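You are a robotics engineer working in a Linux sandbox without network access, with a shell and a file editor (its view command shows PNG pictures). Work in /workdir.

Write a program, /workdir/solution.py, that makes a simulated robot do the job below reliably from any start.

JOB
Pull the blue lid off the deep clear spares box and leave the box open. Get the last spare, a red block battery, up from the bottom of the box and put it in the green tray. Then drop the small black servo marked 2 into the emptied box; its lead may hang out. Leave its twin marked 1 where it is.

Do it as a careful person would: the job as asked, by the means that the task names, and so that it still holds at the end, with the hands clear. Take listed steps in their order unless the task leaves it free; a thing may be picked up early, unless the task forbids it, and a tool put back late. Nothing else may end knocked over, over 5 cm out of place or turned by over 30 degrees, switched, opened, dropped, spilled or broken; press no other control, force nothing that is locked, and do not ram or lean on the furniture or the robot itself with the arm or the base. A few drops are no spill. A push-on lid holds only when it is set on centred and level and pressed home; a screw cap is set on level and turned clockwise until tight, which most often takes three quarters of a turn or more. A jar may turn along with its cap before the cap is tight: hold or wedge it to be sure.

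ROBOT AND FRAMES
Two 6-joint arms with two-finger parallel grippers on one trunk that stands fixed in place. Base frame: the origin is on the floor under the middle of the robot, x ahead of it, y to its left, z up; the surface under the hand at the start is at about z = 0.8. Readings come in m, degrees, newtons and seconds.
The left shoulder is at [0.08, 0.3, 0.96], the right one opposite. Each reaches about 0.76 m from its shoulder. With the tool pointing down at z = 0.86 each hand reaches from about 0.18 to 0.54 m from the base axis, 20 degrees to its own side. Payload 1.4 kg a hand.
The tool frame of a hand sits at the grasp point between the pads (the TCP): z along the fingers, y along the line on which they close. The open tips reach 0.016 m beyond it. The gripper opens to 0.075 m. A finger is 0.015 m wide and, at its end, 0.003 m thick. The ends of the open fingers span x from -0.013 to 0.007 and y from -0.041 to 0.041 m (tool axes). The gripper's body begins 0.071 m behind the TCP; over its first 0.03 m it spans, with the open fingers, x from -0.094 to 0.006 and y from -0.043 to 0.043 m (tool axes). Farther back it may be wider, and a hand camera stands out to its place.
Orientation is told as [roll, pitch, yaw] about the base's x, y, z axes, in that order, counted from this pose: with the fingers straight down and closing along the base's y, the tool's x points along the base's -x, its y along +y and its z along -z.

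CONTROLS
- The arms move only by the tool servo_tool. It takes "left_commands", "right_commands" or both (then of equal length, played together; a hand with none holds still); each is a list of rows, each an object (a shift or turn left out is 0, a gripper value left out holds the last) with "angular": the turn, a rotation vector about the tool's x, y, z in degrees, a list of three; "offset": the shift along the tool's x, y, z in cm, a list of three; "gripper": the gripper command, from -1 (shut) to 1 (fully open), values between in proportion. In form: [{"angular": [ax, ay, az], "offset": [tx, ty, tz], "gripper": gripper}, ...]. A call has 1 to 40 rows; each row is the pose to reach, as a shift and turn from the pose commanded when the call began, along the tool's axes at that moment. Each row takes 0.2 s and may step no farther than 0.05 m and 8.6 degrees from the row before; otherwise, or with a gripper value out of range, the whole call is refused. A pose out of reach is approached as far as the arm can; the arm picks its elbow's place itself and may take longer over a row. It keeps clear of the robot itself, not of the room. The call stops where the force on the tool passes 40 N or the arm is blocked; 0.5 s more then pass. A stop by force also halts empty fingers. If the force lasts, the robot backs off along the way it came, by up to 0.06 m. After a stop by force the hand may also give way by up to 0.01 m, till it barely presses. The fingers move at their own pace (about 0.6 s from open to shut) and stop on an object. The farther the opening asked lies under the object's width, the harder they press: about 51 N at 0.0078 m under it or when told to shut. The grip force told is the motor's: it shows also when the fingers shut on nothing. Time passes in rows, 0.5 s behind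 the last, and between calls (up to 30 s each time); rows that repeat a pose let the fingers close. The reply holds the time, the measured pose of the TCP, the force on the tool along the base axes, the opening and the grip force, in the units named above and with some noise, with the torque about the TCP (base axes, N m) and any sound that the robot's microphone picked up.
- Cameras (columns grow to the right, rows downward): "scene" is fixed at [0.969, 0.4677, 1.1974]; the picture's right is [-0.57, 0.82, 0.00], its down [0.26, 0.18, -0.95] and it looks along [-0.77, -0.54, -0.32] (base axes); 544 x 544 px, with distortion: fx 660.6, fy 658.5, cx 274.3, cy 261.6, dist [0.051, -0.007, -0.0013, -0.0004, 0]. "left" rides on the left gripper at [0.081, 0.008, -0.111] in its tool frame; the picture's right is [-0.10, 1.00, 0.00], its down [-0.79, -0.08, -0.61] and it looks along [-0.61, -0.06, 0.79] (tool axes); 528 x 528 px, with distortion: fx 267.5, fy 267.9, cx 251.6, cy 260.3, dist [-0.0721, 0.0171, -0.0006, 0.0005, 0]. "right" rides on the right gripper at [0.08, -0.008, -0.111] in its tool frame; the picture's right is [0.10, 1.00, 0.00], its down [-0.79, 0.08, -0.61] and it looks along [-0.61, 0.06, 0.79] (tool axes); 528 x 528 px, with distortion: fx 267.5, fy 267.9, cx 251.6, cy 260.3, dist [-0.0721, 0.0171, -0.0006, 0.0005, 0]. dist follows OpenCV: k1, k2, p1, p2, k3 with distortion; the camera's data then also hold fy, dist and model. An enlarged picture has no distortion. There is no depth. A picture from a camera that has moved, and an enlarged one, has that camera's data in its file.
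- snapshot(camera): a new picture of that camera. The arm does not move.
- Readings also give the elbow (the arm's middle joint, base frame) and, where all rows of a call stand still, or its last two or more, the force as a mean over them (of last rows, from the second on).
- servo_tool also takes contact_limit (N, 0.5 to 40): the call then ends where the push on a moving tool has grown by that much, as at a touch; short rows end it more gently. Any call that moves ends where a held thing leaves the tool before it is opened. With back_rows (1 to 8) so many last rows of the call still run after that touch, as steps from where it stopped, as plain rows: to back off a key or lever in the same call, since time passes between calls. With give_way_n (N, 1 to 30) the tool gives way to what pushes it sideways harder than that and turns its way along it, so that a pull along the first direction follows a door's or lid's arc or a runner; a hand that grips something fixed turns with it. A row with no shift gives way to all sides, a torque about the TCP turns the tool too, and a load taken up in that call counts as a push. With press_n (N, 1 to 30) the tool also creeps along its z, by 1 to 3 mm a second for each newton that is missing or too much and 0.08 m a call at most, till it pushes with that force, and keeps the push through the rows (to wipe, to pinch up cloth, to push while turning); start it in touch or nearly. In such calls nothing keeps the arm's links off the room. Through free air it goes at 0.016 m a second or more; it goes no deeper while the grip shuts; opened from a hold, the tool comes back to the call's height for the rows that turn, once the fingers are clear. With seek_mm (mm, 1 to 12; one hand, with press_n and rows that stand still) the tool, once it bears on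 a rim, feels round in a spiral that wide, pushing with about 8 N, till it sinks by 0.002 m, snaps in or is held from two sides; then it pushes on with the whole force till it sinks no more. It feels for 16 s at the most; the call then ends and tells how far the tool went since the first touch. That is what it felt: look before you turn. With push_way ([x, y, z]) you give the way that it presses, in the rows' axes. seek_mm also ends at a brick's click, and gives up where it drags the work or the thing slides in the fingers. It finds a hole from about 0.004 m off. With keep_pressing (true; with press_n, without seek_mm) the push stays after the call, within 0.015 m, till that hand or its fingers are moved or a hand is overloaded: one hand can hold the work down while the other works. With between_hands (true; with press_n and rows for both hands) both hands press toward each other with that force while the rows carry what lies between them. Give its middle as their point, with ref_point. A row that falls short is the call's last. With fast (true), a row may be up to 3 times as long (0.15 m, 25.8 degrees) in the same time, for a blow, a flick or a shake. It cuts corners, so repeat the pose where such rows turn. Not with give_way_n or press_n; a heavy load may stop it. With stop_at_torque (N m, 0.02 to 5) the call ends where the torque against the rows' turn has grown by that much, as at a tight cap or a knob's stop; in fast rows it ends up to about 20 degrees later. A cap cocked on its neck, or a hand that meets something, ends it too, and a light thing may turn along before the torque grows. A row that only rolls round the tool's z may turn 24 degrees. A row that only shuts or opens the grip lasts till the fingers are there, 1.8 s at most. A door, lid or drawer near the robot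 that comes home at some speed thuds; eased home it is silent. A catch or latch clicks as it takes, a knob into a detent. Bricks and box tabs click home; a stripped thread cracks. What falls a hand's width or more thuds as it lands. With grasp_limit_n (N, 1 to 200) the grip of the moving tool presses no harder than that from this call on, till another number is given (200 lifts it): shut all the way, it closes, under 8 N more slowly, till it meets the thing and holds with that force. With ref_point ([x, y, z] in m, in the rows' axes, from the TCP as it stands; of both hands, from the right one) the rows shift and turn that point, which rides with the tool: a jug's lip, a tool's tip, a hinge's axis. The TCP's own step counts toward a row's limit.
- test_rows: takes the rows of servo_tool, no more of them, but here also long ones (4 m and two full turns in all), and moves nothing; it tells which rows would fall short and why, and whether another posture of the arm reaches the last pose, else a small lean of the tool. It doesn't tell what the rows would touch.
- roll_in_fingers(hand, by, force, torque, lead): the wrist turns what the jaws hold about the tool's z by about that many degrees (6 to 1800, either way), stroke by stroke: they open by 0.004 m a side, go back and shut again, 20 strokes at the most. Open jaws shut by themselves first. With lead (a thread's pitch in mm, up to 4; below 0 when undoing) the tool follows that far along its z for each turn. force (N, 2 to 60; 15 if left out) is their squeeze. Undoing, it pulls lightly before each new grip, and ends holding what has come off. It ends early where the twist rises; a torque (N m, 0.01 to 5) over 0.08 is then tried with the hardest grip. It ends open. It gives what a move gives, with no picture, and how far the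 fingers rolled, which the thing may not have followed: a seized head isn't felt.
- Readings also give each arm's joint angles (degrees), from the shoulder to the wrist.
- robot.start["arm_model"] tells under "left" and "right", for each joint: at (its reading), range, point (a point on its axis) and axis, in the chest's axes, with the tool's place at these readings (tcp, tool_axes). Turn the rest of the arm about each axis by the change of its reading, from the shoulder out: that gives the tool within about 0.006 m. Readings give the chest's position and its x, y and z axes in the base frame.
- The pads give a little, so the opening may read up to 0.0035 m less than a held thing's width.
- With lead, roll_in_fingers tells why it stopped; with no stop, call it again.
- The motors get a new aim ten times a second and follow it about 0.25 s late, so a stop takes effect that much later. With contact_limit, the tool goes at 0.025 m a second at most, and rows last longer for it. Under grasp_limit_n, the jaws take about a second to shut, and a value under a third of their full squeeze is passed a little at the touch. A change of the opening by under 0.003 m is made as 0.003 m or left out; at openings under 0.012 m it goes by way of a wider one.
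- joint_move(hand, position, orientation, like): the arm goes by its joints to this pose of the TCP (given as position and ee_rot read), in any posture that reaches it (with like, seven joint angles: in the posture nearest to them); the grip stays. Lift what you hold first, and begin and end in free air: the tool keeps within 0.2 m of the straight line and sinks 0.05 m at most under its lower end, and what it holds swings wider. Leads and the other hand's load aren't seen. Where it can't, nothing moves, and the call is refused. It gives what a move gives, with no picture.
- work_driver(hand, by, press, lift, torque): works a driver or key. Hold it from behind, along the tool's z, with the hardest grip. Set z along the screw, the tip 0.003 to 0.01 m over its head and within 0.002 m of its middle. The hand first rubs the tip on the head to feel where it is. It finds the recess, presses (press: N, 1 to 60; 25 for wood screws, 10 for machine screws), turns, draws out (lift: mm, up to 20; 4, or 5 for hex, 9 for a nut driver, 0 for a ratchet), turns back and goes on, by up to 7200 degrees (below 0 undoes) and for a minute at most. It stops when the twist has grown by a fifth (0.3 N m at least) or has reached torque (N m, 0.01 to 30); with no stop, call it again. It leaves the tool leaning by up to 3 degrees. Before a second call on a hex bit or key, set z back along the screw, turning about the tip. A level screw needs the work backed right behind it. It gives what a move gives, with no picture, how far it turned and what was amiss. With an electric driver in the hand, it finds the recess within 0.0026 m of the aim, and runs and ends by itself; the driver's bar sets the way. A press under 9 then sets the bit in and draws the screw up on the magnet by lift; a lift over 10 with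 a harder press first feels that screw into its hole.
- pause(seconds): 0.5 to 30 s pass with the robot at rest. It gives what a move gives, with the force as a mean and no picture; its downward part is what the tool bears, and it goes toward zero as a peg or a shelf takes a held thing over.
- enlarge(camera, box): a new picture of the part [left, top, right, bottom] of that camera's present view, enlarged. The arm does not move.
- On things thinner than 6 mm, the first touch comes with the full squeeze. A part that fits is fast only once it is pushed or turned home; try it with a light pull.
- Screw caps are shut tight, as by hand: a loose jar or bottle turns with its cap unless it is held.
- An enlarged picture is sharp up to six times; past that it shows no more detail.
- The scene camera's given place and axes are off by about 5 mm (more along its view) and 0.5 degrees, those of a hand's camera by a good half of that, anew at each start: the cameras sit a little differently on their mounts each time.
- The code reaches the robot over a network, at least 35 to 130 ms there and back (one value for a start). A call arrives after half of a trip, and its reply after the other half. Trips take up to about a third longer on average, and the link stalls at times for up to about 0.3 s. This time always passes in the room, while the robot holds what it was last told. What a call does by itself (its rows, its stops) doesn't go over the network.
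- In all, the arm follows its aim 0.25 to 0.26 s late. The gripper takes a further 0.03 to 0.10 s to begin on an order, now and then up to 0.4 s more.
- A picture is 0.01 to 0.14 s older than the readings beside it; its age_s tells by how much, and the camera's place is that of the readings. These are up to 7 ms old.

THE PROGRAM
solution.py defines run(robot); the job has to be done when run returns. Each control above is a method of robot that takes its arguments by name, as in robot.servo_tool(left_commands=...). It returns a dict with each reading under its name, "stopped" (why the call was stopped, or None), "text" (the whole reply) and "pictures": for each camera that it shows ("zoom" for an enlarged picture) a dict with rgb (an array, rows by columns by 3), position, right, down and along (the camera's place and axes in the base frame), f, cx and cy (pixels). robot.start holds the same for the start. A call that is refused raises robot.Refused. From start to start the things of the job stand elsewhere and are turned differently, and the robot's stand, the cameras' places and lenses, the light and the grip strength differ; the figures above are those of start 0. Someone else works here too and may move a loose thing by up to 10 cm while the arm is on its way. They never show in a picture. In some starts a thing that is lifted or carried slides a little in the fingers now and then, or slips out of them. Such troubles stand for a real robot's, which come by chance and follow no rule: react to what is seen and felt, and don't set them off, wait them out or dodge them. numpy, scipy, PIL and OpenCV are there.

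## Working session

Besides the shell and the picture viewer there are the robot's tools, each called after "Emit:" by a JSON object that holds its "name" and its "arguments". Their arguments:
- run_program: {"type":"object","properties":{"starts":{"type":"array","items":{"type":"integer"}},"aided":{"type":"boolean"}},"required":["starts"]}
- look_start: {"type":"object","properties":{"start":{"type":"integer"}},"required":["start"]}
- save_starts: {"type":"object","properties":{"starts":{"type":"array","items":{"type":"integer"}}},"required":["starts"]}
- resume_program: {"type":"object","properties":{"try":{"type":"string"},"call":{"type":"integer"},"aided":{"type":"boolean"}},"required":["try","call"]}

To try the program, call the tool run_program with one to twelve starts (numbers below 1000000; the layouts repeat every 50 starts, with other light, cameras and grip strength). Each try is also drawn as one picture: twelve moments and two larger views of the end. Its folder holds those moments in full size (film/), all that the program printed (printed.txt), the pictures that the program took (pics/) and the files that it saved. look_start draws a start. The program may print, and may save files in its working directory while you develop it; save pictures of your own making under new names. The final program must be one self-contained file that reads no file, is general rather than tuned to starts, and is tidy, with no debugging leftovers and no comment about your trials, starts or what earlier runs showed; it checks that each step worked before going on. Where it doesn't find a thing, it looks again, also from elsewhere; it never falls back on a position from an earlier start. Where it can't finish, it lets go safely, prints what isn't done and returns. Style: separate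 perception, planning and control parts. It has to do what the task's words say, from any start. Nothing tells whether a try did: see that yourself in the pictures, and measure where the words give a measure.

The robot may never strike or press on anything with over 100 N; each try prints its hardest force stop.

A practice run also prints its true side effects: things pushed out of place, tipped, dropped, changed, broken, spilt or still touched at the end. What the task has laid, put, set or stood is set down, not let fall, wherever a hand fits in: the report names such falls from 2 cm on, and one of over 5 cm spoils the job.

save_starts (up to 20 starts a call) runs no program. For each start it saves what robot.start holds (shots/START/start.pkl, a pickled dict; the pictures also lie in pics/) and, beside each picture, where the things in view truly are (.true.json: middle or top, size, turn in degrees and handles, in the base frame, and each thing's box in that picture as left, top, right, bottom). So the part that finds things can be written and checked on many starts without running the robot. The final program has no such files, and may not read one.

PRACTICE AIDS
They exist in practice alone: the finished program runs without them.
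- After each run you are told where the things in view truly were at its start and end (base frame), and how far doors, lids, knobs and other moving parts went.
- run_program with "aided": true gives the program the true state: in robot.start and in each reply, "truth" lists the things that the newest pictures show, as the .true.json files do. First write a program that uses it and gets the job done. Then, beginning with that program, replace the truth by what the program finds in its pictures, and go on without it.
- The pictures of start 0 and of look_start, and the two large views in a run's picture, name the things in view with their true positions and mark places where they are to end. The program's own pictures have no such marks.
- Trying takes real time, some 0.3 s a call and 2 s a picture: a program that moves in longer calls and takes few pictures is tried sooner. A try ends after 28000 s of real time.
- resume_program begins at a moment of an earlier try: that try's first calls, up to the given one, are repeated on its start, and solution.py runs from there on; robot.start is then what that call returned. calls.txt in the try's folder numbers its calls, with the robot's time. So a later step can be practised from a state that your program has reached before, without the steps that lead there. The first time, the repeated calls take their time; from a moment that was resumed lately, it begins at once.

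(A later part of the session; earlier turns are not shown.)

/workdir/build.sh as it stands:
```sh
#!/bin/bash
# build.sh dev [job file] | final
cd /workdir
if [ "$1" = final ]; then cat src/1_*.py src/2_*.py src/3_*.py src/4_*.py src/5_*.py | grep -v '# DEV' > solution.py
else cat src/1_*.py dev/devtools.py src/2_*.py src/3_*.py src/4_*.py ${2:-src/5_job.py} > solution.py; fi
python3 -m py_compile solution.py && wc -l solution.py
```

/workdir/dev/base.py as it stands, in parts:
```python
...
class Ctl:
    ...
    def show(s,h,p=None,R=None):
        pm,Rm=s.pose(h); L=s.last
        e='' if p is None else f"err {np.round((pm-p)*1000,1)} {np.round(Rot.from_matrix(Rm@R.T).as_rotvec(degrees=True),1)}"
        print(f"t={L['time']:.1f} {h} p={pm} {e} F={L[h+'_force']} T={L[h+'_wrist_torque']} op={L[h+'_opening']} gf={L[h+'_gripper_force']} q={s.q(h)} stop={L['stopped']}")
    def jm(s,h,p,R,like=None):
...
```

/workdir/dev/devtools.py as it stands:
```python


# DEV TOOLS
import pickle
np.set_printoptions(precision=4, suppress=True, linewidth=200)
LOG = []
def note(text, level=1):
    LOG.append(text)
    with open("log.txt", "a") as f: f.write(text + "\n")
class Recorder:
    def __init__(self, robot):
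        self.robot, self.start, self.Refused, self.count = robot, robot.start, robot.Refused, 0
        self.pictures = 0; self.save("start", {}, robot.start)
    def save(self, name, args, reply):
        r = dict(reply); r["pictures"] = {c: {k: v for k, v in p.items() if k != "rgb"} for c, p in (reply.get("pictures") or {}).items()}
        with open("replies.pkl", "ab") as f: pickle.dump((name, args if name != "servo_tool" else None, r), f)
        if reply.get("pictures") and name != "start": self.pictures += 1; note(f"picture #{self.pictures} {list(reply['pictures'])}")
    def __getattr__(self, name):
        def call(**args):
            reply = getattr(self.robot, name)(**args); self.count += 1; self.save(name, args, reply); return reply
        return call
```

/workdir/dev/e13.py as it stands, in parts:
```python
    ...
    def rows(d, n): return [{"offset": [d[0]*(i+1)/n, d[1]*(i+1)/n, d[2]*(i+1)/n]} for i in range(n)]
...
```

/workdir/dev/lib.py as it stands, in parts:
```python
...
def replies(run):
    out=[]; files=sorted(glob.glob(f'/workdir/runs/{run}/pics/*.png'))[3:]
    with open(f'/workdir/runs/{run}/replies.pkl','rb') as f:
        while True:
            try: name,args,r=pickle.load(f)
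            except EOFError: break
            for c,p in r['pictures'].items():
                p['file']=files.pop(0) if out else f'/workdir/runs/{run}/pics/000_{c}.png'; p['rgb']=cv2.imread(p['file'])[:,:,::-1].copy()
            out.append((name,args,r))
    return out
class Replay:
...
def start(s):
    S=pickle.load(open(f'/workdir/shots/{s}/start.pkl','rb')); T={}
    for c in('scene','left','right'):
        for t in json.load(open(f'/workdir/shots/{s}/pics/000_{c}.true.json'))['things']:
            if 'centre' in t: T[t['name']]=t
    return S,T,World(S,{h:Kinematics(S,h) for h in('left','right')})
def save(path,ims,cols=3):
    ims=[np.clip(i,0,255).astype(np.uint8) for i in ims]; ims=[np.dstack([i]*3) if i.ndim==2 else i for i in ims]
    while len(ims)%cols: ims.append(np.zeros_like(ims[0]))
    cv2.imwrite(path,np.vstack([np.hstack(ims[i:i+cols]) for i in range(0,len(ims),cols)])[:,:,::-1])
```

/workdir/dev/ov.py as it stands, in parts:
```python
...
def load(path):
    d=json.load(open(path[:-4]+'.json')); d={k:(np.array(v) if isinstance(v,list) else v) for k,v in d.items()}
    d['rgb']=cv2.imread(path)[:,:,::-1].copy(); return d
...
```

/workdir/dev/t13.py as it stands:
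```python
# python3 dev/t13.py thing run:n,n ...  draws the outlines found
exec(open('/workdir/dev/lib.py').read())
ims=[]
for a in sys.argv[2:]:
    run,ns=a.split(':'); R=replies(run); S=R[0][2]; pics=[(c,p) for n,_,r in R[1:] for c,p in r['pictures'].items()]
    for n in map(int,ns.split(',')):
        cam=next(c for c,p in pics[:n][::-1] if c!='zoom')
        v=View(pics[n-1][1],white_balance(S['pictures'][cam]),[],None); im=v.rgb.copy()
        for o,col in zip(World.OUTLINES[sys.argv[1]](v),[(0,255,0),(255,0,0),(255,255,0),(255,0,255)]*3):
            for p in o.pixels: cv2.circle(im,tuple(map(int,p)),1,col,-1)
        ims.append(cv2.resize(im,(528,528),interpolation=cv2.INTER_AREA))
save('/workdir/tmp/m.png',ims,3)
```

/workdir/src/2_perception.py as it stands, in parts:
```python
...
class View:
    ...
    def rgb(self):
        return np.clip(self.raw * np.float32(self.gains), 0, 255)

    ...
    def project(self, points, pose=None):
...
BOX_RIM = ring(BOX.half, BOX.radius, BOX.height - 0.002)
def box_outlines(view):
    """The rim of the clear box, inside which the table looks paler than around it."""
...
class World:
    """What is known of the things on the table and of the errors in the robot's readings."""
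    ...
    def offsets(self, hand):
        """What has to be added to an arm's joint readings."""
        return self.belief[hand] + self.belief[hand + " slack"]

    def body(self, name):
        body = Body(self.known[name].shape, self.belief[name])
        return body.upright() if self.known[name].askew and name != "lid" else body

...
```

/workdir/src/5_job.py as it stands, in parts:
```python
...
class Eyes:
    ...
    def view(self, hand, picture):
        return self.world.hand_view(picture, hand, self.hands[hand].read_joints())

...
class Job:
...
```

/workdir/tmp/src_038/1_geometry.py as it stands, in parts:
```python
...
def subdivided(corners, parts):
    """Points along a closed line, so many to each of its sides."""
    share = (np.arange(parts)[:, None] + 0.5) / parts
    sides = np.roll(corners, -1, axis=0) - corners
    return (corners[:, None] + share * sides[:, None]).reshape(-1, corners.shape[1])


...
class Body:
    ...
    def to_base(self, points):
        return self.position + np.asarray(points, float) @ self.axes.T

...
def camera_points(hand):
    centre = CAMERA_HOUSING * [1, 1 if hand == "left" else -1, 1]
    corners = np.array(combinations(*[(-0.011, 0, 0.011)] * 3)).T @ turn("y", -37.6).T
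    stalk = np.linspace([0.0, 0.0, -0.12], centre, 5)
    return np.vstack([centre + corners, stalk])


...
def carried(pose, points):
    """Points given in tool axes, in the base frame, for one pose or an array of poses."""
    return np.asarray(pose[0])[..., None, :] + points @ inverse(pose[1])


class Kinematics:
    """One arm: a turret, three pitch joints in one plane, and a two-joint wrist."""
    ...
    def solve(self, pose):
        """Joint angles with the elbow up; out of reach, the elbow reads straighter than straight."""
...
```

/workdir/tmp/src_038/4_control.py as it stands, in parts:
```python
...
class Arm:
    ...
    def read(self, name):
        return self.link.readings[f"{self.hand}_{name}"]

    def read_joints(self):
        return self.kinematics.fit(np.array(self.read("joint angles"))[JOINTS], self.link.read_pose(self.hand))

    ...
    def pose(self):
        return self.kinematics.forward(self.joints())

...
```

```bash
cd /workdir && sed -n 190,245p runs/038_start160/log.txt | grep -v "^label\|^picture" | cut -c1-190; echo; grep -h "^weak\|SETBACK\|SHIFT" runs/044_*/log.txt | cut -c1-160 | head -20; grep -h "^adopt" runs/044_*/log.txt | awk '{split($6,a,"="); if (a[2]>12) print}' | cut -c1-150; python3 - <<'E'
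exec(open('/workdir/dev/lib.py').read())
S=pickle.load(open('shots/0/start.pkl','rb')); K=Kinematics(S,'left'); print(K.straight_elbow,K.limits,K.lengths,K.zero)
E
```

```text
fit servo left n=56 misfit=0.04 surprise=1.0 share=1.00 h=0.012 [  0.7479   0.0645   0.8    -37.7808   0.0046  -0.0016]
fit twin left n=56 misfit=0.03 surprise=0.0 share=1.00 h=0.012 [  0.8003   0.0677   0.8    -37.9623   0.0022   0.0003]
servo grasp left 0.038 cost 7.24 tilt 60.0 skew 2 slope 16 q [ 18.  77.  37.   7.  83. -22.]
servo grasp left 0.048 cost 8.45 tilt 60.0 skew 2 slope 16 q [ 19.  79.  32.   9.  83. -22.]
servo grasp right 0.038 cost inf tilt 0.0 skew 20 slope 0 q [  26.   83. -121. -142.   90.   44.]
servo grasp right 0.048 cost inf tilt 0.0 skew 20 slope 0 q [  25.   83. -122. -141.   90.   44.]
207.9 l [0.7233 0.0767 0.8736] F=[-9.1, 2.8, 0.7] op=0.0381 gf=0.0 q=[ 20.  65.  47.   8.  82. -24.]  
fit servo left n=56 misfit=0.05 surprise=0.1 share=1.00 h=0.012 [  0.7481   0.0643   0.8    -37.6099   0.0015  -0.0003]
fit twin left n=56 misfit=0.13 surprise=2.8 share=1.00 h=0.012 [  0.7985   0.0685   0.8001 -37.9333  -0.0041  -0.002 ]
209.5 l [0.7321 0.0719 0.8328] F=[-8.2, 3.5, 1.5] op=0.0381 gf=0.0 q=[ 20.  73.  40.   7.  83. -24.]  
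210.5 l [0.7334 0.0713 0.8349] F=[-7.1, 2.4, 0.6] op=0.0381 gf=0.0 q=[ 20.  73.  40.   7.  83. -24.]  
211.6 l [0.7361 0.0712 0.8411] F=[-7.7, 2.2, 1.0] op=0.0381 gf=0.0 q=[ 20.  73.  39.   7.  83. -24.]  
214.1 l [0.7395 0.07   0.8372] F=[5.0, -2.0, 4.7] op=0.0381 gf=0.0 q=[ 20.  74.  40.   4.  84. -24.]  
SETBACK something is in the way of the left hand
217.1 l [0.7379 0.0723 0.9063] F=[3.6, -1.8, -1.8] op=0.0381 gf=0.0 q=[ 20.  71.  30.  17.  84. -24.]  
220.0 l [ 0.4465 -0.1027  0.9485] F=[2.5, -2.4, 0.3] op=0.0751 gf=0.1 q=[48. 43. 57. 45. 91. -1.]  
box score 0.84
fit box left n=96 misfit=0.25 surprise=2.3 share=1.00 h=0.061 [ 0.4903 -0.132   0.8    91.1577  0.0087 -0.0382]
223.3 l [0.6693 0.0858 0.9238] F=[-7.8, 3.2, -1.1] op=0.0751 gf=0.1 q=[21. 64. 28. 42. 91. -1.]  
fit servo left n=56 misfit=0.04 surprise=1.3 share=1.00 h=0.012 [  0.7458   0.064    0.7999 -37.6965   0.0137  -0.0037]
fit twin left n=56 misfit=0.06 surprise=0.5 share=1.00 h=0.012 [  0.7978   0.0674   0.8    -38.0751  -0.0045  -0.0027]
servo grasp left 0.038 cost 6.98 tilt 58.0 skew 3 slope 12 q [ 18.  79.  30.  13.  83. -19.]
servo grasp left 0.048 cost 8.23 tilt 60.0 skew 1 slope 16 q [ 19.  78.  35.   8.  83. -22.]
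servo grasp right 0.038 cost inf tilt 0.0 skew 20 slope 0 q [  26.   83. -121. -142.   90.   44.]
servo grasp right 0.048 cost inf tilt 0.0 skew 20 slope 0 q [  25.   83. -121. -142.   90.   44.]
227.9 l [0.7217 0.0763 0.8728] F=[-3.0, 1.2, 0.0] op=0.0381 gf=0.1 q=[ 20.  68.  40.  14.  83. -20.]  
fit servo left n=56 misfit=0.05 surprise=0.2 share=1.00 h=0.012 [  0.7459   0.0641   0.7999 -37.6635   0.0106  -0.0036]
fit twin left n=56 misfit=0.10 surprise=0.9 share=1.00 h=0.012 [  0.7976   0.0676   0.8    -37.9833  -0.0107  -0.0032]
229.5 l [0.731  0.0701 0.8322] F=[-4.4, 1.8, 0.9] op=0.0381 gf=0.0 q=[ 20.  77.  32.  14.  83. -21.]  
230.6 l [0.7335 0.0714 0.8335] F=[-7.8, 1.3, 1.4] op=0.0381 gf=0.1 q=[ 20.  78.  28.  16.  83. -20.]  
231.6 l [0.7348 0.0683 0.8376] F=[7.1, -2.4, -1.3] op=0.0381 gf=0.1 q=[ 20.  78.  29.  15.  83. -20.]  
233.8 l [0.7344 0.0713 0.82  ] F=[-0.9, 0.8, 1.9] op=0.0381 gf=0.1 q=[ 20.  78.  33.  11.  83. -21.]  
234.9 l [0.7346 0.0714 0.8197] F=[-3.2, 0.9, 2.6] op=0.0381 gf=0.0 q=[ 20.  78.  33.  11.  83. -21.]  
235.9 l [0.7347 0.0708 0.8197] F=[-3.2, 1.2, 2.8] op=0.0381 gf=0.1 q=[ 20.  78.  33.  11.  83. -21.]  
237.9 l [0.7349 0.071  0.8197] F=[-1.0, -0.2, 2.1] op=0.0274 gf=57.2 q=[ 20.  78.  33.  11.  83. -21.]  

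weak tray misfit=0.14 surprise=2.7 share=0.44 [ 0.4819  0.1274  0.8    77.9383  0.005   0.0011]
weak tray misfit=0.14 surprise=1.7 share=0.44 [ 0.4834  0.1281  0.8    78.4577  0.0049  0.0012]
weak tray misfit=0.20 surprise=0.6 share=0.50 [ 0.4989  0.2358  0.8    83.548  -0.0008 -0.0001]
weak tray misfit=0.21 surprise=13.2 share=0.69 [  0.5705   0.254    0.8    175.4178  -0.0085  -0.0038]
weak lid misfit=0.11 surprise=1.4 share=0.50 [ 0.4339 -0.1009  0.851  89.5683 -0.0025  0.0019]
weak lid misfit=0.42 surprise=2.2 share=0.50 [ 0.4331 -0.0996  0.851  89.6789 -0.0029  0.0008]
weak lid misfit=0.48 surprise=10.3 share=0.56 [ 0.4896 -0.2304  0.851   1.4093  0.0091 -0.0028]
weak lid misfit=0.66 surprise=14.1 share=0.44 [  0.4886  -0.2366   0.851  181.0631  -0.0113  -0.0019]
SHIFT box [ 0.426 -0.197  0.8   89.354  0.004  0.022] -> [ 0.439 -0.208  0.8   81.6    0.003  0.017]
SHIFT box [ 0.439 -0.208  0.8   81.6    0.003  0.017] -> [ 0.429 -0.193  0.8   89.137  0.016  0.001]
weak lid misfit=0.14 surprise=1.6 share=0.38 [ 0.4437 -0.0567  0.851  88.0363 -0.0039 -0.001 ]
weak tray misfit=0.11 surprise=0.7 share=0.50 [ 0.4072  0.0838  0.8    73.5088  0.0012 -0.0019]
weak tray misfit=0.39 surprise=18.1 share=0.69 [  0.4716   0.0782   0.8    152.1127  -0.0013   0.0121]
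weak lid misfit=0.57 surprise=12.7 share=0.50 [ 0.4896 -0.219   0.851   3.569   0.007  -0.006 ]
weak tray misfit=0.14 surprise=1.0 share=0.44 [ 0.4184  0.1269  0.8    70.5857  0.0015 -0.0011]
weak tray misfit=0.10 surprise=1.8 share=0.38 [ 0.41    0.0879  0.8    72.7413 -0.0015 -0.0003]
weak tray misfit=0.23 surprise=18.3 share=0.56 [  0.5181   0.0706   0.8    156.0123  -0.0044   0.0072]
weak tray misfit=0.19 surprise=16.5 share=0.44 [  0.5301   0.0613   0.8    163.8388  -0.0041   0.0026]
weak tray misfit=0.17 surprise=0.7 share=0.50 [ 0.3961  0.1198  0.8    35.2202  0.0008 -0.0026]
weak tray misfit=0.38 surprise=14.1 share=0.62 [  0.4667   0.0618   0.8    127.1361  -0.0108  -0.0063]
adopt battery left True misfit=0.60 surprise=13.4 share=1.00 h=0.046 [ 0.4792 -0.1252  0.8008 89.9168  0.002  -0.1136]
adopt box left True misfit=0.18 surprise=12.6 share=0.94 h=0.061 [ 0.4352 -0.092   0.8001 90.4311 -0.0162 -0.0339]
adopt tray left True misfit=0.32 surprise=12.2 share=0.31 h=0.0215 [ 0.458   0.1275  0.7998 69.8577  0.033   0.0769]
13.766020657846497 [[-148.  173.]
 [ -88.  118.]
 [   2.  175.]
 [ -88.   88.]
 [   2.  178.]
 [-118.  118.]] [0.264  0.2522 0.0741] [ -0.002  -13.768   -0.0319]
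```

```bash
cd /workdir && cat > dev/t23.py <<'E'
import sys
src=sys.argv[2] if len(sys.argv)>2 else 'src'
code=open('/workdir/dev/lib.py').read().replace("'src/",f"'{src}/")
exec(code)
job=Job(Replay(sys.argv[1])); t0,t1=float(sys.argv[3]),float(sys.argv[4])
play=job.link.play
def spy(hand,rows,opening):
    try: play(hand,rows,opening)
    finally:
        t=job.link.readings['time']; a=job.hands[hand]
        if t0<t<t1:
            q=a.kinematics.solve(rows[-1]); P=a.pose(); cam=carried(P,camera_points(hand)); k=np.argmin(cam[:,2])
            print(f'{t:.1f} rows {len(rows)} aim q',q.round(2),'lag',(q-a.read_joints()).round(2),'tcp',P[0].round(4),'cam low',cam[k].round(3),'F',a.read('force'),'T',a.read('wrist_torque'))
            if t>t1-8: print('   bands',a.bands.round(2).tolist(),'offsets',job.world.offsets(hand).round(1))
job.link.play=spy
try:
    for s in (job.find_things,job.open_box,job.move_battery,job.move_servo): s()
except EOFError as e: print(e)
E
python3 dev/t23.py 038_start160 tmp/src_038 205 238 | grep -v bands | cut -c1-260; python3 dev/t23.py 038_start160 tmp/src_038 213 215 | cut -c1-260; python3 - <<'E'
import json
for t in json.load(open('/workdir/shots/10/pics/000_scene.true.json'))['things']:
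    if t['name'] in('power bank',): print(t)
E
```

```text
207.9 rows 9 aim q [ 19.75  66.43  46.48   7.46  82.25 -24.38] lag [-0.15  0.94 -0.21 -0.83 -0.17 -0.28] tcp [0.7233 0.0767 0.8736] cam low [0.597 0.173 0.851] F [-9.1, 2.8, 0.7] T [0.01, 0.04, 0.0]
209.5 rows 3 aim q [ 20.52  74.24  39.3    6.6   83.4  -23.58] lag [ 0.32  1.03 -1.04 -0.43  0.39  0.33] tcp [0.7321 0.0719 0.8328] cam low [0.605 0.168 0.811] F [-8.2, 3.5, 1.5] T [0.06, 0.07, -0.04]
210.5 rows 2 aim q [ 20.52  74.24  39.3    6.6   83.4  -23.93] lag [ 0.31  0.85 -0.47 -0.46  0.39 -0.05] tcp [0.7334 0.0713 0.8349] cam low [0.606 0.167 0.812] F [-7.1, 2.4, 0.6] T [0.02, 0.04, -0.03]
211.6 rows 2 aim q [ 20.52  72.69  39.3    6.6   83.4  -24.25] lag [ 0.34 -0.61  0.14 -0.34  0.27 -0.25] tcp [0.7361 0.0712 0.8411] cam low [0.609 0.167 0.816] F [-7.7, 2.2, 1.0] T [-0.05, -0.04, 0.01]
214.1 rows 9 aim q [ 20.52  75.74  40.67   4.22  83.09 -23.58] lag [ 0.18  1.79  0.91 -0.12 -0.72  0.34] tcp [0.7395 0.07   0.8372] cam low [0.612 0.165 0.809] F [5.0, -2.0, 4.7] T [0.39, 0.7, -0.03]
Setback: something is in the way of the left hand.
217.1 rows 12 aim q [ 20.34  69.85  29.73  17.72  83.81 -23.92] lag [ 0.11 -0.87 -0.61  0.48 -0.08 -0.  ] tcp [0.7379 0.0723 0.9063] cam low [0.611 0.167 0.879] F [3.6, -1.8, -1.8] T [0.0, -0.07, 0.0]
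220.0 rows 11 aim q [48.17 42.91 55.46 46.09 91.08 -0.64] lag [ 0.13 -0.17 -1.16  1.17  0.47  0.33] tcp [ 0.4465 -0.1027  0.9485] cam low [0.366 0.006 0.985] F [2.5, -2.4, 0.3] T [-0.05, -0.01, -0.1]
223.3 rows 10 aim q [21.18 62.51 32.35 39.72 91.35 -1.49] lag [ 0.03 -1.21  3.92 -2.32  0.02 -0.28] tcp [0.6693 0.0858 0.9238] cam low [0.537 0.127 0.936] F [-7.8, 3.2, -1.1] T [0.0, 0.0, 0.08]
227.9 rows 11 aim q [ 19.66  68.74  41.06  13.08  82.35 -20.88] lag [-0.18  0.68  0.88 -1.41 -0.39 -0.47] tcp [0.7217 0.0763 0.8728] cam low [0.59  0.167 0.855] F [-3.0, 1.2, 0.0] T [0.03, 0.07, 0.06]
229.5 rows 3 aim q [ 20.23  78.07  30.14  14.74  83.28 -20.78] lag [ 0.16  1.31 -1.55  0.54  0.4  -0.2 ] tcp [0.731  0.0701 0.8322] cam low [0.6   0.162 0.815] F [-4.4, 1.8, 0.9] T [-0.02, 0.06, 0.01]
230.6 rows 2 aim q [ 19.81  78.07  30.14  14.74  82.92 -20.11] lag [-0.08 -0.33  2.06 -1.42  0.02  0.18] tcp [0.7335 0.0714 0.8335] cam low [0.602 0.162 0.816] F [-7.8, 1.3, 1.4] T [0.02, -0.03, -0.02]
231.6 rows 2 aim q [ 20.23  76.67  30.59  13.97  82.92 -20.78] lag [ 0.12 -1.    1.22 -0.6  -0.01 -0.29] tcp [0.7348 0.0683 0.8376] cam low [0.604 0.16  0.817] F [7.1, -2.4, -1.3] T [0.08, 0.02, 0.01]
233.8 rows 8 aim q [ 19.81  79.15  32.27  11.21  82.92 -20.46] lag [-0.09  1.28 -0.62  0.26  0.01  0.12] tcp [0.7344 0.0713 0.82  ] cam low [0.603 0.162 0.8  ] F [-0.9, 0.8, 1.9] T [0.01, 0.11, 0.03]
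234.9 rows 2 aim q [ 19.81  79.28  32.32  11.03  82.92 -20.46] lag [-0.08  1.35 -0.55  0.15  0.02  0.12] tcp [0.7346 0.0714 0.8197] cam low [0.604 0.162 0.8  ] F [-3.2, 0.9, 2.6] T [0.05, 0.11, 0.08]
235.9 rows 2 aim q [ 19.81  79.38  32.37  10.88  82.92 -20.46] lag [-0.12  1.43 -0.54  0.19  0.01  0.13] tcp [0.7347 0.0708 0.8197] cam low [0.604 0.162 0.799] F [-3.2, 1.2, 2.8] T [0.05, 0.11, 0.02]
237.9 rows 6 aim q [ 19.81  79.38  32.37  10.88  82.92 -20.46] lag [-0.1   1.41 -0.53  0.23  0.03  0.12] tcp [0.7349 0.071  0.8197] cam low [0.604 0.162 0.799] F [-1.0, -0.2, 2.1] T [0.02, 0.14, 0.0]
214.1 rows 9 aim q [ 20.52  75.74  40.67   4.22  83.09 -23.58] lag [ 0.18  1.79  0.91 -0.12 -0.72  0.34] tcp [0.7395 0.07   0.8372] cam low [0.612 0.165 0.809] F [5.0, -2.0, 4.7] T [0.39, 0.7, -0.03]
   bands [[0.23, 0.89, 0.12, 0.27, 0.31, 0.35], [0.22, 0.66, 0.37, 0.37, 0.32, 0.32]] offsets [-1.8  1.3 -2.2  1.2 -0.2  1.8]
Setback: something is in the way of the left hand.
{'name': 'power bank', 'centre': [0.661, 0.087, 0.807], 'size': [0.14, 0.068, 0.014], 'yaw': -84.0, 'tilt': 0, 'foot_top_z': [0.8, 0.814], 'box': [117, 407, 258, 483]}
```

```bash
cd /workdir && grep -l "SHIFT" runs/044_*/log.txt; f=$(grep -l "SHIFT" runs/044_*/log.txt); grep -n -B8 -A16 "SHIFT box" $f | head -50 | cut -c1-170
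```

```text
runs/044_start1026/log.txt
200-228.7 l [ 0.6777 -0.0109  0.8209] F=[-5.5, 1.8, 5.8] op=0.0269 gf=52.6 q=[25. 73. 39. 15. 83. -9.]  
201-232.2 l [ 0.6711 -0.0068  0.9095] F=[-0.8, 0.4, -1.1] op=0.0269 gf=53.7 q=[25. 68. 30. 29. 83. -9.]  
202-picture #40 ['left']
203-box drop cost 0.89 along 0.015 -0.008 fall 0.016 heading -30.0 tilt 40.0 room 0.0075
204-238.3 l [ 0.4257 -0.1774  0.9334] F=[-0.2, 1.0, -1.0] op=0.027 gf=53.1 q=[ 54.  58.  34.  52. 106.  22.]  
205-picture #41 ['left']
206-box score 0.61
207-poor box misfit=1.35 surprise=39.8 share=0.38 h=0.061
208:SHIFT box [ 0.426 -0.197  0.8   89.354  0.004  0.022] -> [ 0.439 -0.208  0.8   81.6    0.003  0.017]
209-adopt box left False misfit=0.68 surprise=0.3 share=0.62 h=0.061 [ 0.4392 -0.2084  0.8    81.6001  0.0026  0.0172]
210-241.6 l [ 0.3974 -0.1645  0.9496] F=[4.6, -5.9, 0.5] op=0.027 gf=53.1 q=[53. 52. 40. 55. 90.  3.]  
211-picture #42 ['left']
212-box score 0.49
213-244.8 l [ 0.4051 -0.1265  0.9753] F=[4.3, -5.1, 0.5] op=0.027 gf=53.1 q=[ 47.  47.  43.  60.  76. -19.]  
214-picture #43 ['left']
215-box score 0.65
216:SHIFT box [ 0.439 -0.208  0.8   81.6    0.003  0.017] -> [ 0.429 -0.193  0.8   89.137  0.016  0.001]
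217-adopt box left False misfit=0.27 surprise=1.4 share=0.94 h=0.061 [ 0.4287 -0.1929  0.8    89.1366  0.0159  0.0012]
218-249.6 l [ 0.313  -0.1255  1.0184] F=[2.3, -3.7, 0.9] op=0.027 gf=53.3 q=[ 62.  32.  57.  61. 106.  27.]  
219-picture #44 ['left']
220-box score 0.77
221-adopt box left True misfit=0.26 surprise=2.8 share=1.00 h=0.061 [ 0.4272 -0.1928  0.8    89.0801  0.0296 -0.0185]
222-box drop cost 0.86 along 0.015 -0.008 fall 0.016 heading -30.0 tilt 40.0 room 0.0077
223-255.6 l [ 0.4284 -0.1743  0.9366] F=[1.2, -2.7, 1.0] op=0.027 gf=53.1 q=[ 54.  56.  38.  50. 105.  22.]  
224-box drop cost 0.86 along 0.015 -0.008 fall 0.016 heading -30.0 tilt 40.0 room 0.0077
225-261.7 l [ 0.4272 -0.1748  0.8576] F=[1.2, -0.1, 1.3] op=0.027 gf=52.9 q=[ 54.  55.  56.  32. 106.  22.]  
226-263.3 l [ 0.4298 -0.1738  0.8464] F=[-0.5, 0.0, 1.4] op=0.027 gf=53.4 q=[ 54.  56.  57.  30. 106.  22.]  
227-picture #45 ['left']
228-264.5 l [ 0.4295 -0.175   0.8484] F=[-4.4, 4.8, 0.1] op=0.027 gf=52.6 q=[ 54.  56.  57.  30. 106.  22.]  
229-267.2 l [ 0.4289 -0.1756  0.8489] F=[0.2, 0.6, 0.2] op=0.0379 gf=0.1 q=[ 54.  56.  57.  30. 106.  22.]  
230-269.7 l [ 0.4294 -0.1756  0.9078] F=[-2.3, 4.2, -0.9] op=0.0379 gf=0.1 q=[ 54.  55.  46.  43. 105.  22.]  
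231-275.9 l [0.3306 0.419  0.9711] F=[3.2, 1.2, 1.7] op=0.075 gf=0.1 q=[-25.   5. 101.  65.  89.  -1.]  
232-279.6 r [ 0.4455 -0.1791  0.9379] F=[-6.8, -2.9, -1.6] op=0.0746 gf=0.2 q=[18. 35. 67. 72. 89.  2.]  
```

```bash
cd /workdir && python3 dev/t13.py box 044_start1026:41,42,43
```

```text
Traceback (most recent call last):
  File "/workdir/dev/t13.py", line 9, in <module>
    for o,col in zip(World.OUTLINES[sys.argv[1]](v),[(0,255,0),(255,0,0),(255,255,0),(255,0,255)]*3):
                     ~~~~~~~~~~~~~~~~~~~~~~~~~~~^^^
  File "<string>", line 638, in box_outlines
  File "<string>", line 437, in project
  File "<string>", line 404, in pinhole
TypeError: 'NoneType' object is not subscriptable
```

View /workdir/tmp/m.png

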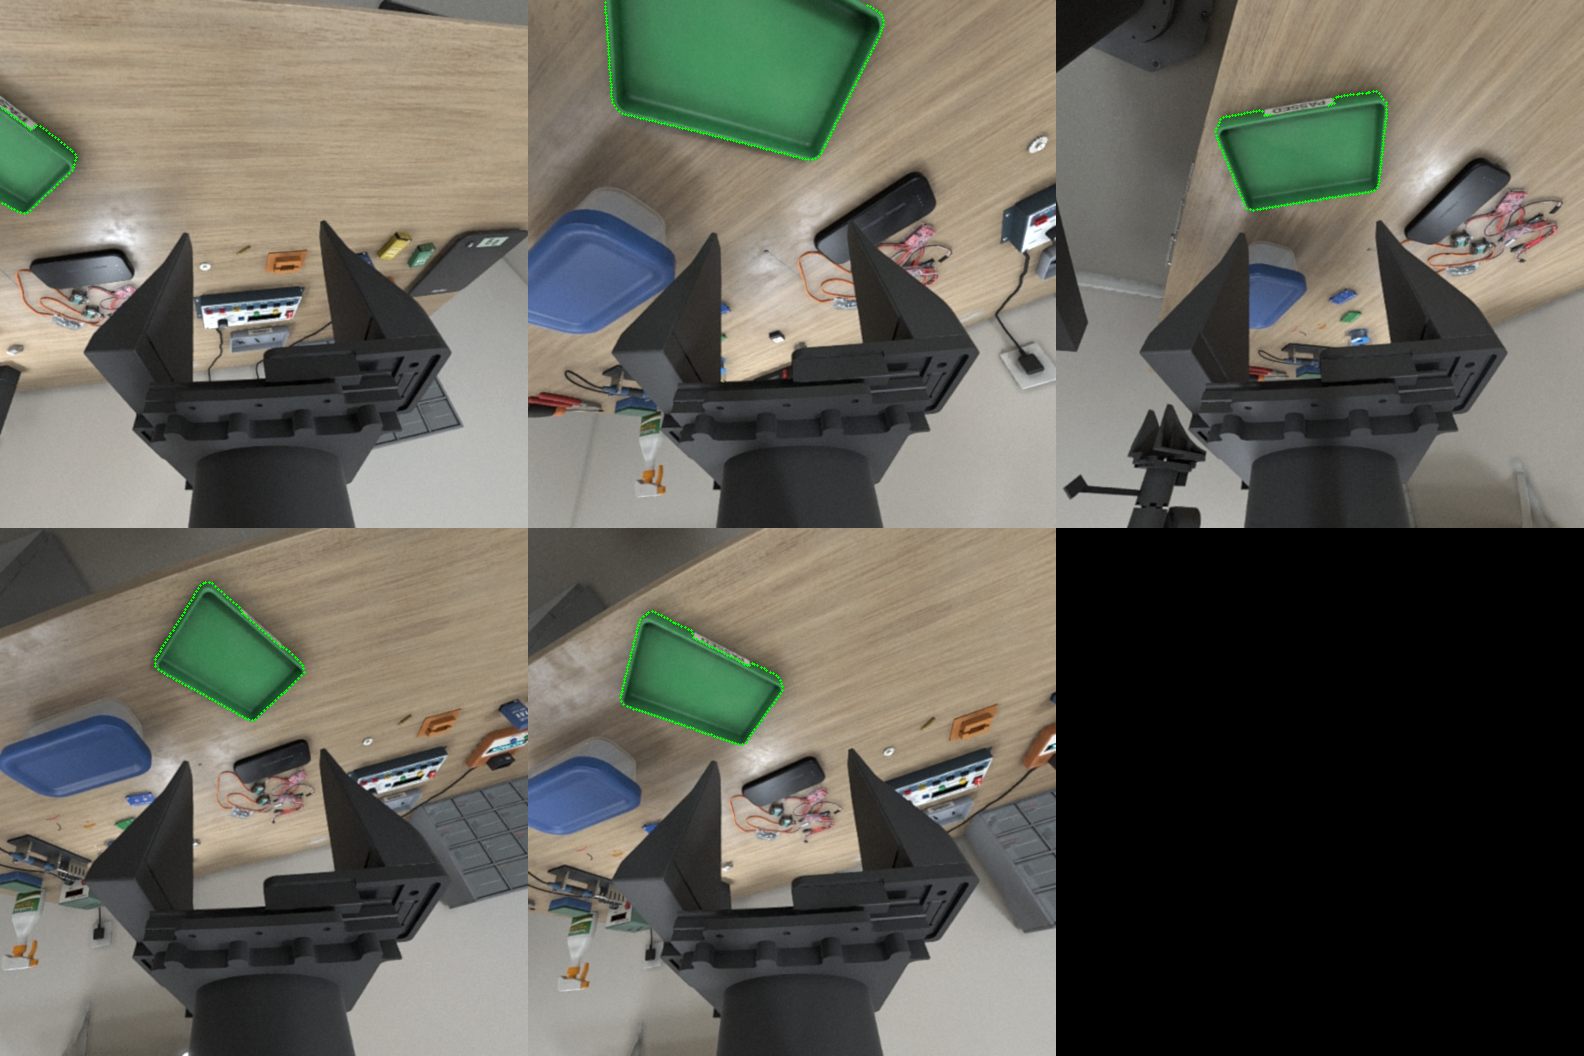

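```bash
cd /workdir && cat > dev/t24.py <<'E'
# python3 dev/t24.py run n,n : box outlines in a replay
exec(open('/workdir/dev/lib.py').read())
rp=Replay(sys.argv[1]); job=Job(rp); want=set(map(int,sys.argv[2].split(','))); ims=[]
def spy(view):
    out=box_outlines(view); n=sum(len(r['pictures']) for _,_,r in rp.R[1:rp.i+1])
    if n in want:
        im=view.rgb.copy()
        if 'box' in job.world.known:
            for p in view.project(job.world.body('box').to_base(subdivided(BOX_RIM,2))): cv2.circle(im,tuple(map(int,p)),1,(0,0,255),-1)
        for o in out:
            for p in o.pixels: cv2.circle(im,tuple(map(int,p)),1,(255,0,0),-1)
        ims.append(im)
    return out
World.OUTLINES['box']=spy
try:
    for s in (job.find_things,job.open_box,job.move_battery,job.move_servo): s()
except EOFError as e: print(e)
save('/workdir/tmp/m.png',ims,3)
E
python3 dev/t24.py 044_start1026 41,42,43
```

```text
(no output)
```

View /workdir/tmp/m.png

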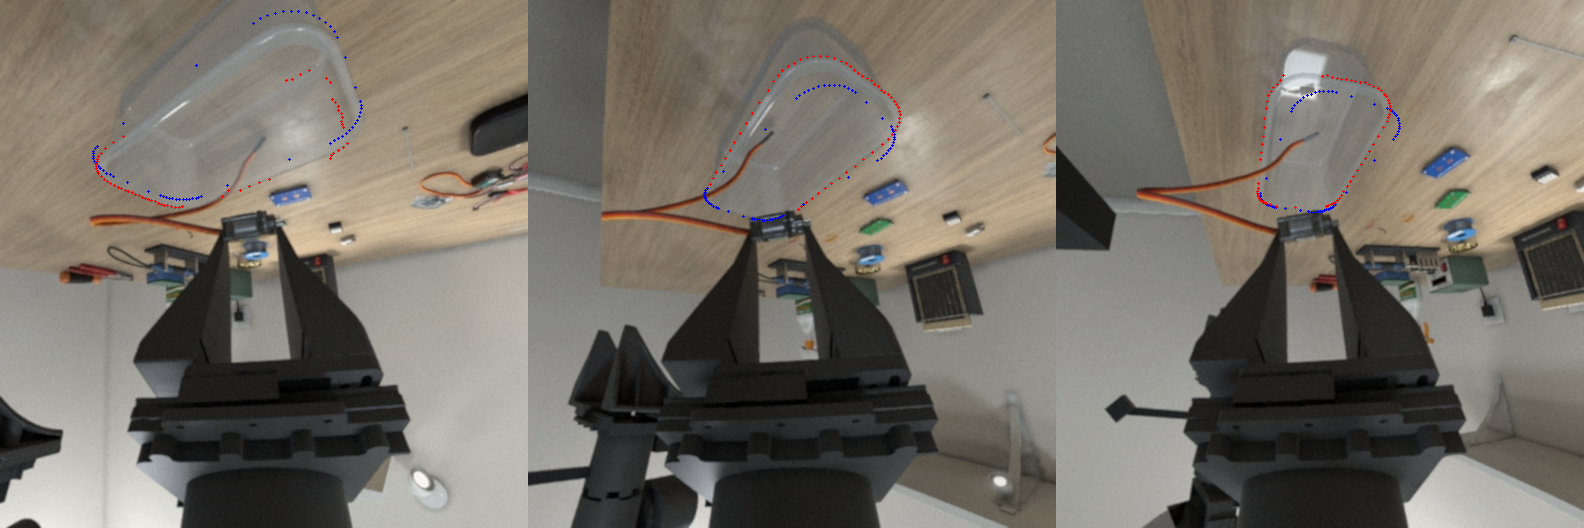

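```bash
cd /workdir && ./build.sh final && awk 'length>110{print FILENAME":"FNR": "length": "$0}' solution.py | cut -c13-200; python3 -m pyflakes solution.py 2>&1 | head; python3 -m pycodestyle --max-line-length=110 solution.py 2>&1 | tail -3
```

```text
1920 solution.py
559: 111:     """Outlines of convex things that stand out in a mix of channels, but for where something may hide them."""
564: 113:         line = max(cv2.findContours(np.uint8(patch), cv2.RETR_EXTERNAL, cv2.CHAIN_APPROX_NONE)[0], key=len)[:, 0]
567: 116:         free = view.holds(line + outward) & (sample(hidden, line + outward) < 0.5) & (outside_hull(line, line) > -6)
616: 116:     spots = np.insert(np.moveaxis(np.indices((300, 550)), 0, -1) * cell + corner, 2, TABLE + BOX_RIM[0, 2], axis=-1)
626: 115:         np.add.at(template, tuple(np.round(line / cell + reach).astype(int).T), -outward_normals(line) / len(line))
690: 113:         yield partial(lambda frame, points: middle + (points - teal_middle) / teal_half @ frame, np.array(sides))
698: 113:         scores, to_pixels = max([(read_number(green, to_pixels), to_pixels) for to_pixels in label_maps(pixels)],
876: 115:         postures = self.POSTURES[name] + (self.POSTURES_ONCE_HANDLED.get(name, []) if name in self.handled else [])
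922: 111:         """Beliefs that put a thing roughly where an outline is; the clear box is easily imagined elsewhere."""
953: 113:     """A map of where low things may lie: where no view shows bare table, or several show the same small blot."""
970: 119:         self.bare = ~ndimage.binary_opening(things, np.ones((1, 2))) & ~ndimage.binary_opening(things, np.ones((2, 1)))
1046: 116:     return np.maximum(-vessel.shape.beside(own) - vessel.shape.wall, own[..., 2] - vessel.shape.height).min(axis=-1)
1076: 114:         return shortfall(room - np.minimum(1.5 * belief.spread(hand), 8) * [1, 1, 0, 1, 1, 1], 3, 30).sum(axis=-1)
1080: 114:         return self.strain(hand, (spots + 0.02 * UP, attitude(bearing(spots - self.kinematics[hand].base), tilt)))
1145: 127:         return self.strain(grasp.hand, pose) + self.strain(grasp.hand, shifted(pose, 0.03 * UP)) + shortfall(room, 0.002, 0.02)
1151: 115:         for (holder, puller), end, side, tilt in product((HANDS, HANDS[::-1]), (-1, 1), (-1, 1), (44, 48, 52, 56)):
1157: 112:             costs.append(self.strain(holder, hold) + self.strain(holder, ready) + self.pinch_cost(pinch, others)
1158: 111:                          + shortfall(room, 0.003, 0.02) + ((tilt - 48) / 12) ** 2 + (np.inf if crossed else 0))
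1162: 112:         """The pinch that lifts a lid which rests loose; by preference at a part of the rim not tried before."""
1176: 112:         """The pose that sets a load on bare table, on this side of the other hand; spots cost their dislike."""
1179: 119:         x, y, swing = combinations(np.arange(0.25, 0.62, 0.02), np.arange(-0.54, 0.55, 0.02), np.arange(-180, 180, 30))
1211: 121:         return poses, self.strain(hand, poses) + self.strain(hand, shifted(poses, 0.04 * UP)) + shortfall(room, 0, 0.012)
1222: 114:         battery, box, obstacles = self.world.body("battery"), self.world.body("box"), self.world.bodies("battery")
1232: 118:             poses = lifted_over((pads - axes @ PAD, axes), finger_points(width + margin), battery.position[2] + 0.003)
1254: 111:             swing, tilt, roll = combinations(np.arange(-40, 41, 4), np.arange(0, 63, 2), np.arange(-90, 91, 4))
1263: 115:             axes, skew, slope, tilt, tips = axes[keep], skew[keep], slope[keep], tilt[keep], finger_points(opening)
1268: 114:                     + shortfall(np.minimum(clearance(rest, obstacles + [clutter]), headroom(rest)), -0.003, 0.015)
1280: 124:             np.arange(-0.03, 0.031, 0.015), (-0.008, 0, 0.008), (0.006, 0.016), np.arange(-90, 91, 15), np.arange(0, 56, 5))
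1286: 113:                           room_within(box, descent(poses, np.vstack([finger_points(load.grasp.opening), skin]))))
1334: 119:                 self.readings = self.robot.joint_move(hand=hand, position=position, orientation=orientation, like=like)
1362: 111:         return self.kinematics.fit(np.array(self.read("joint angles"))[JOINTS], self.link.read_pose(self.hand))
1428: 113:         """Moves the fingers and gives their opening; an arm that springs off its aim meanwhile is no setback."""
1885: 116:         return any(box.beside(spot) < 0 for spot in spots) or box.beside(self.eyes.find("left", "servo").middle) < 0
1916: 115:              (job.move_battery, "putting the battery in the tray"), (job.move_servo, "putting servo 2 in the box")]
python3.13: No module named pyflakes
python3.13: No module named pycodestyle
```

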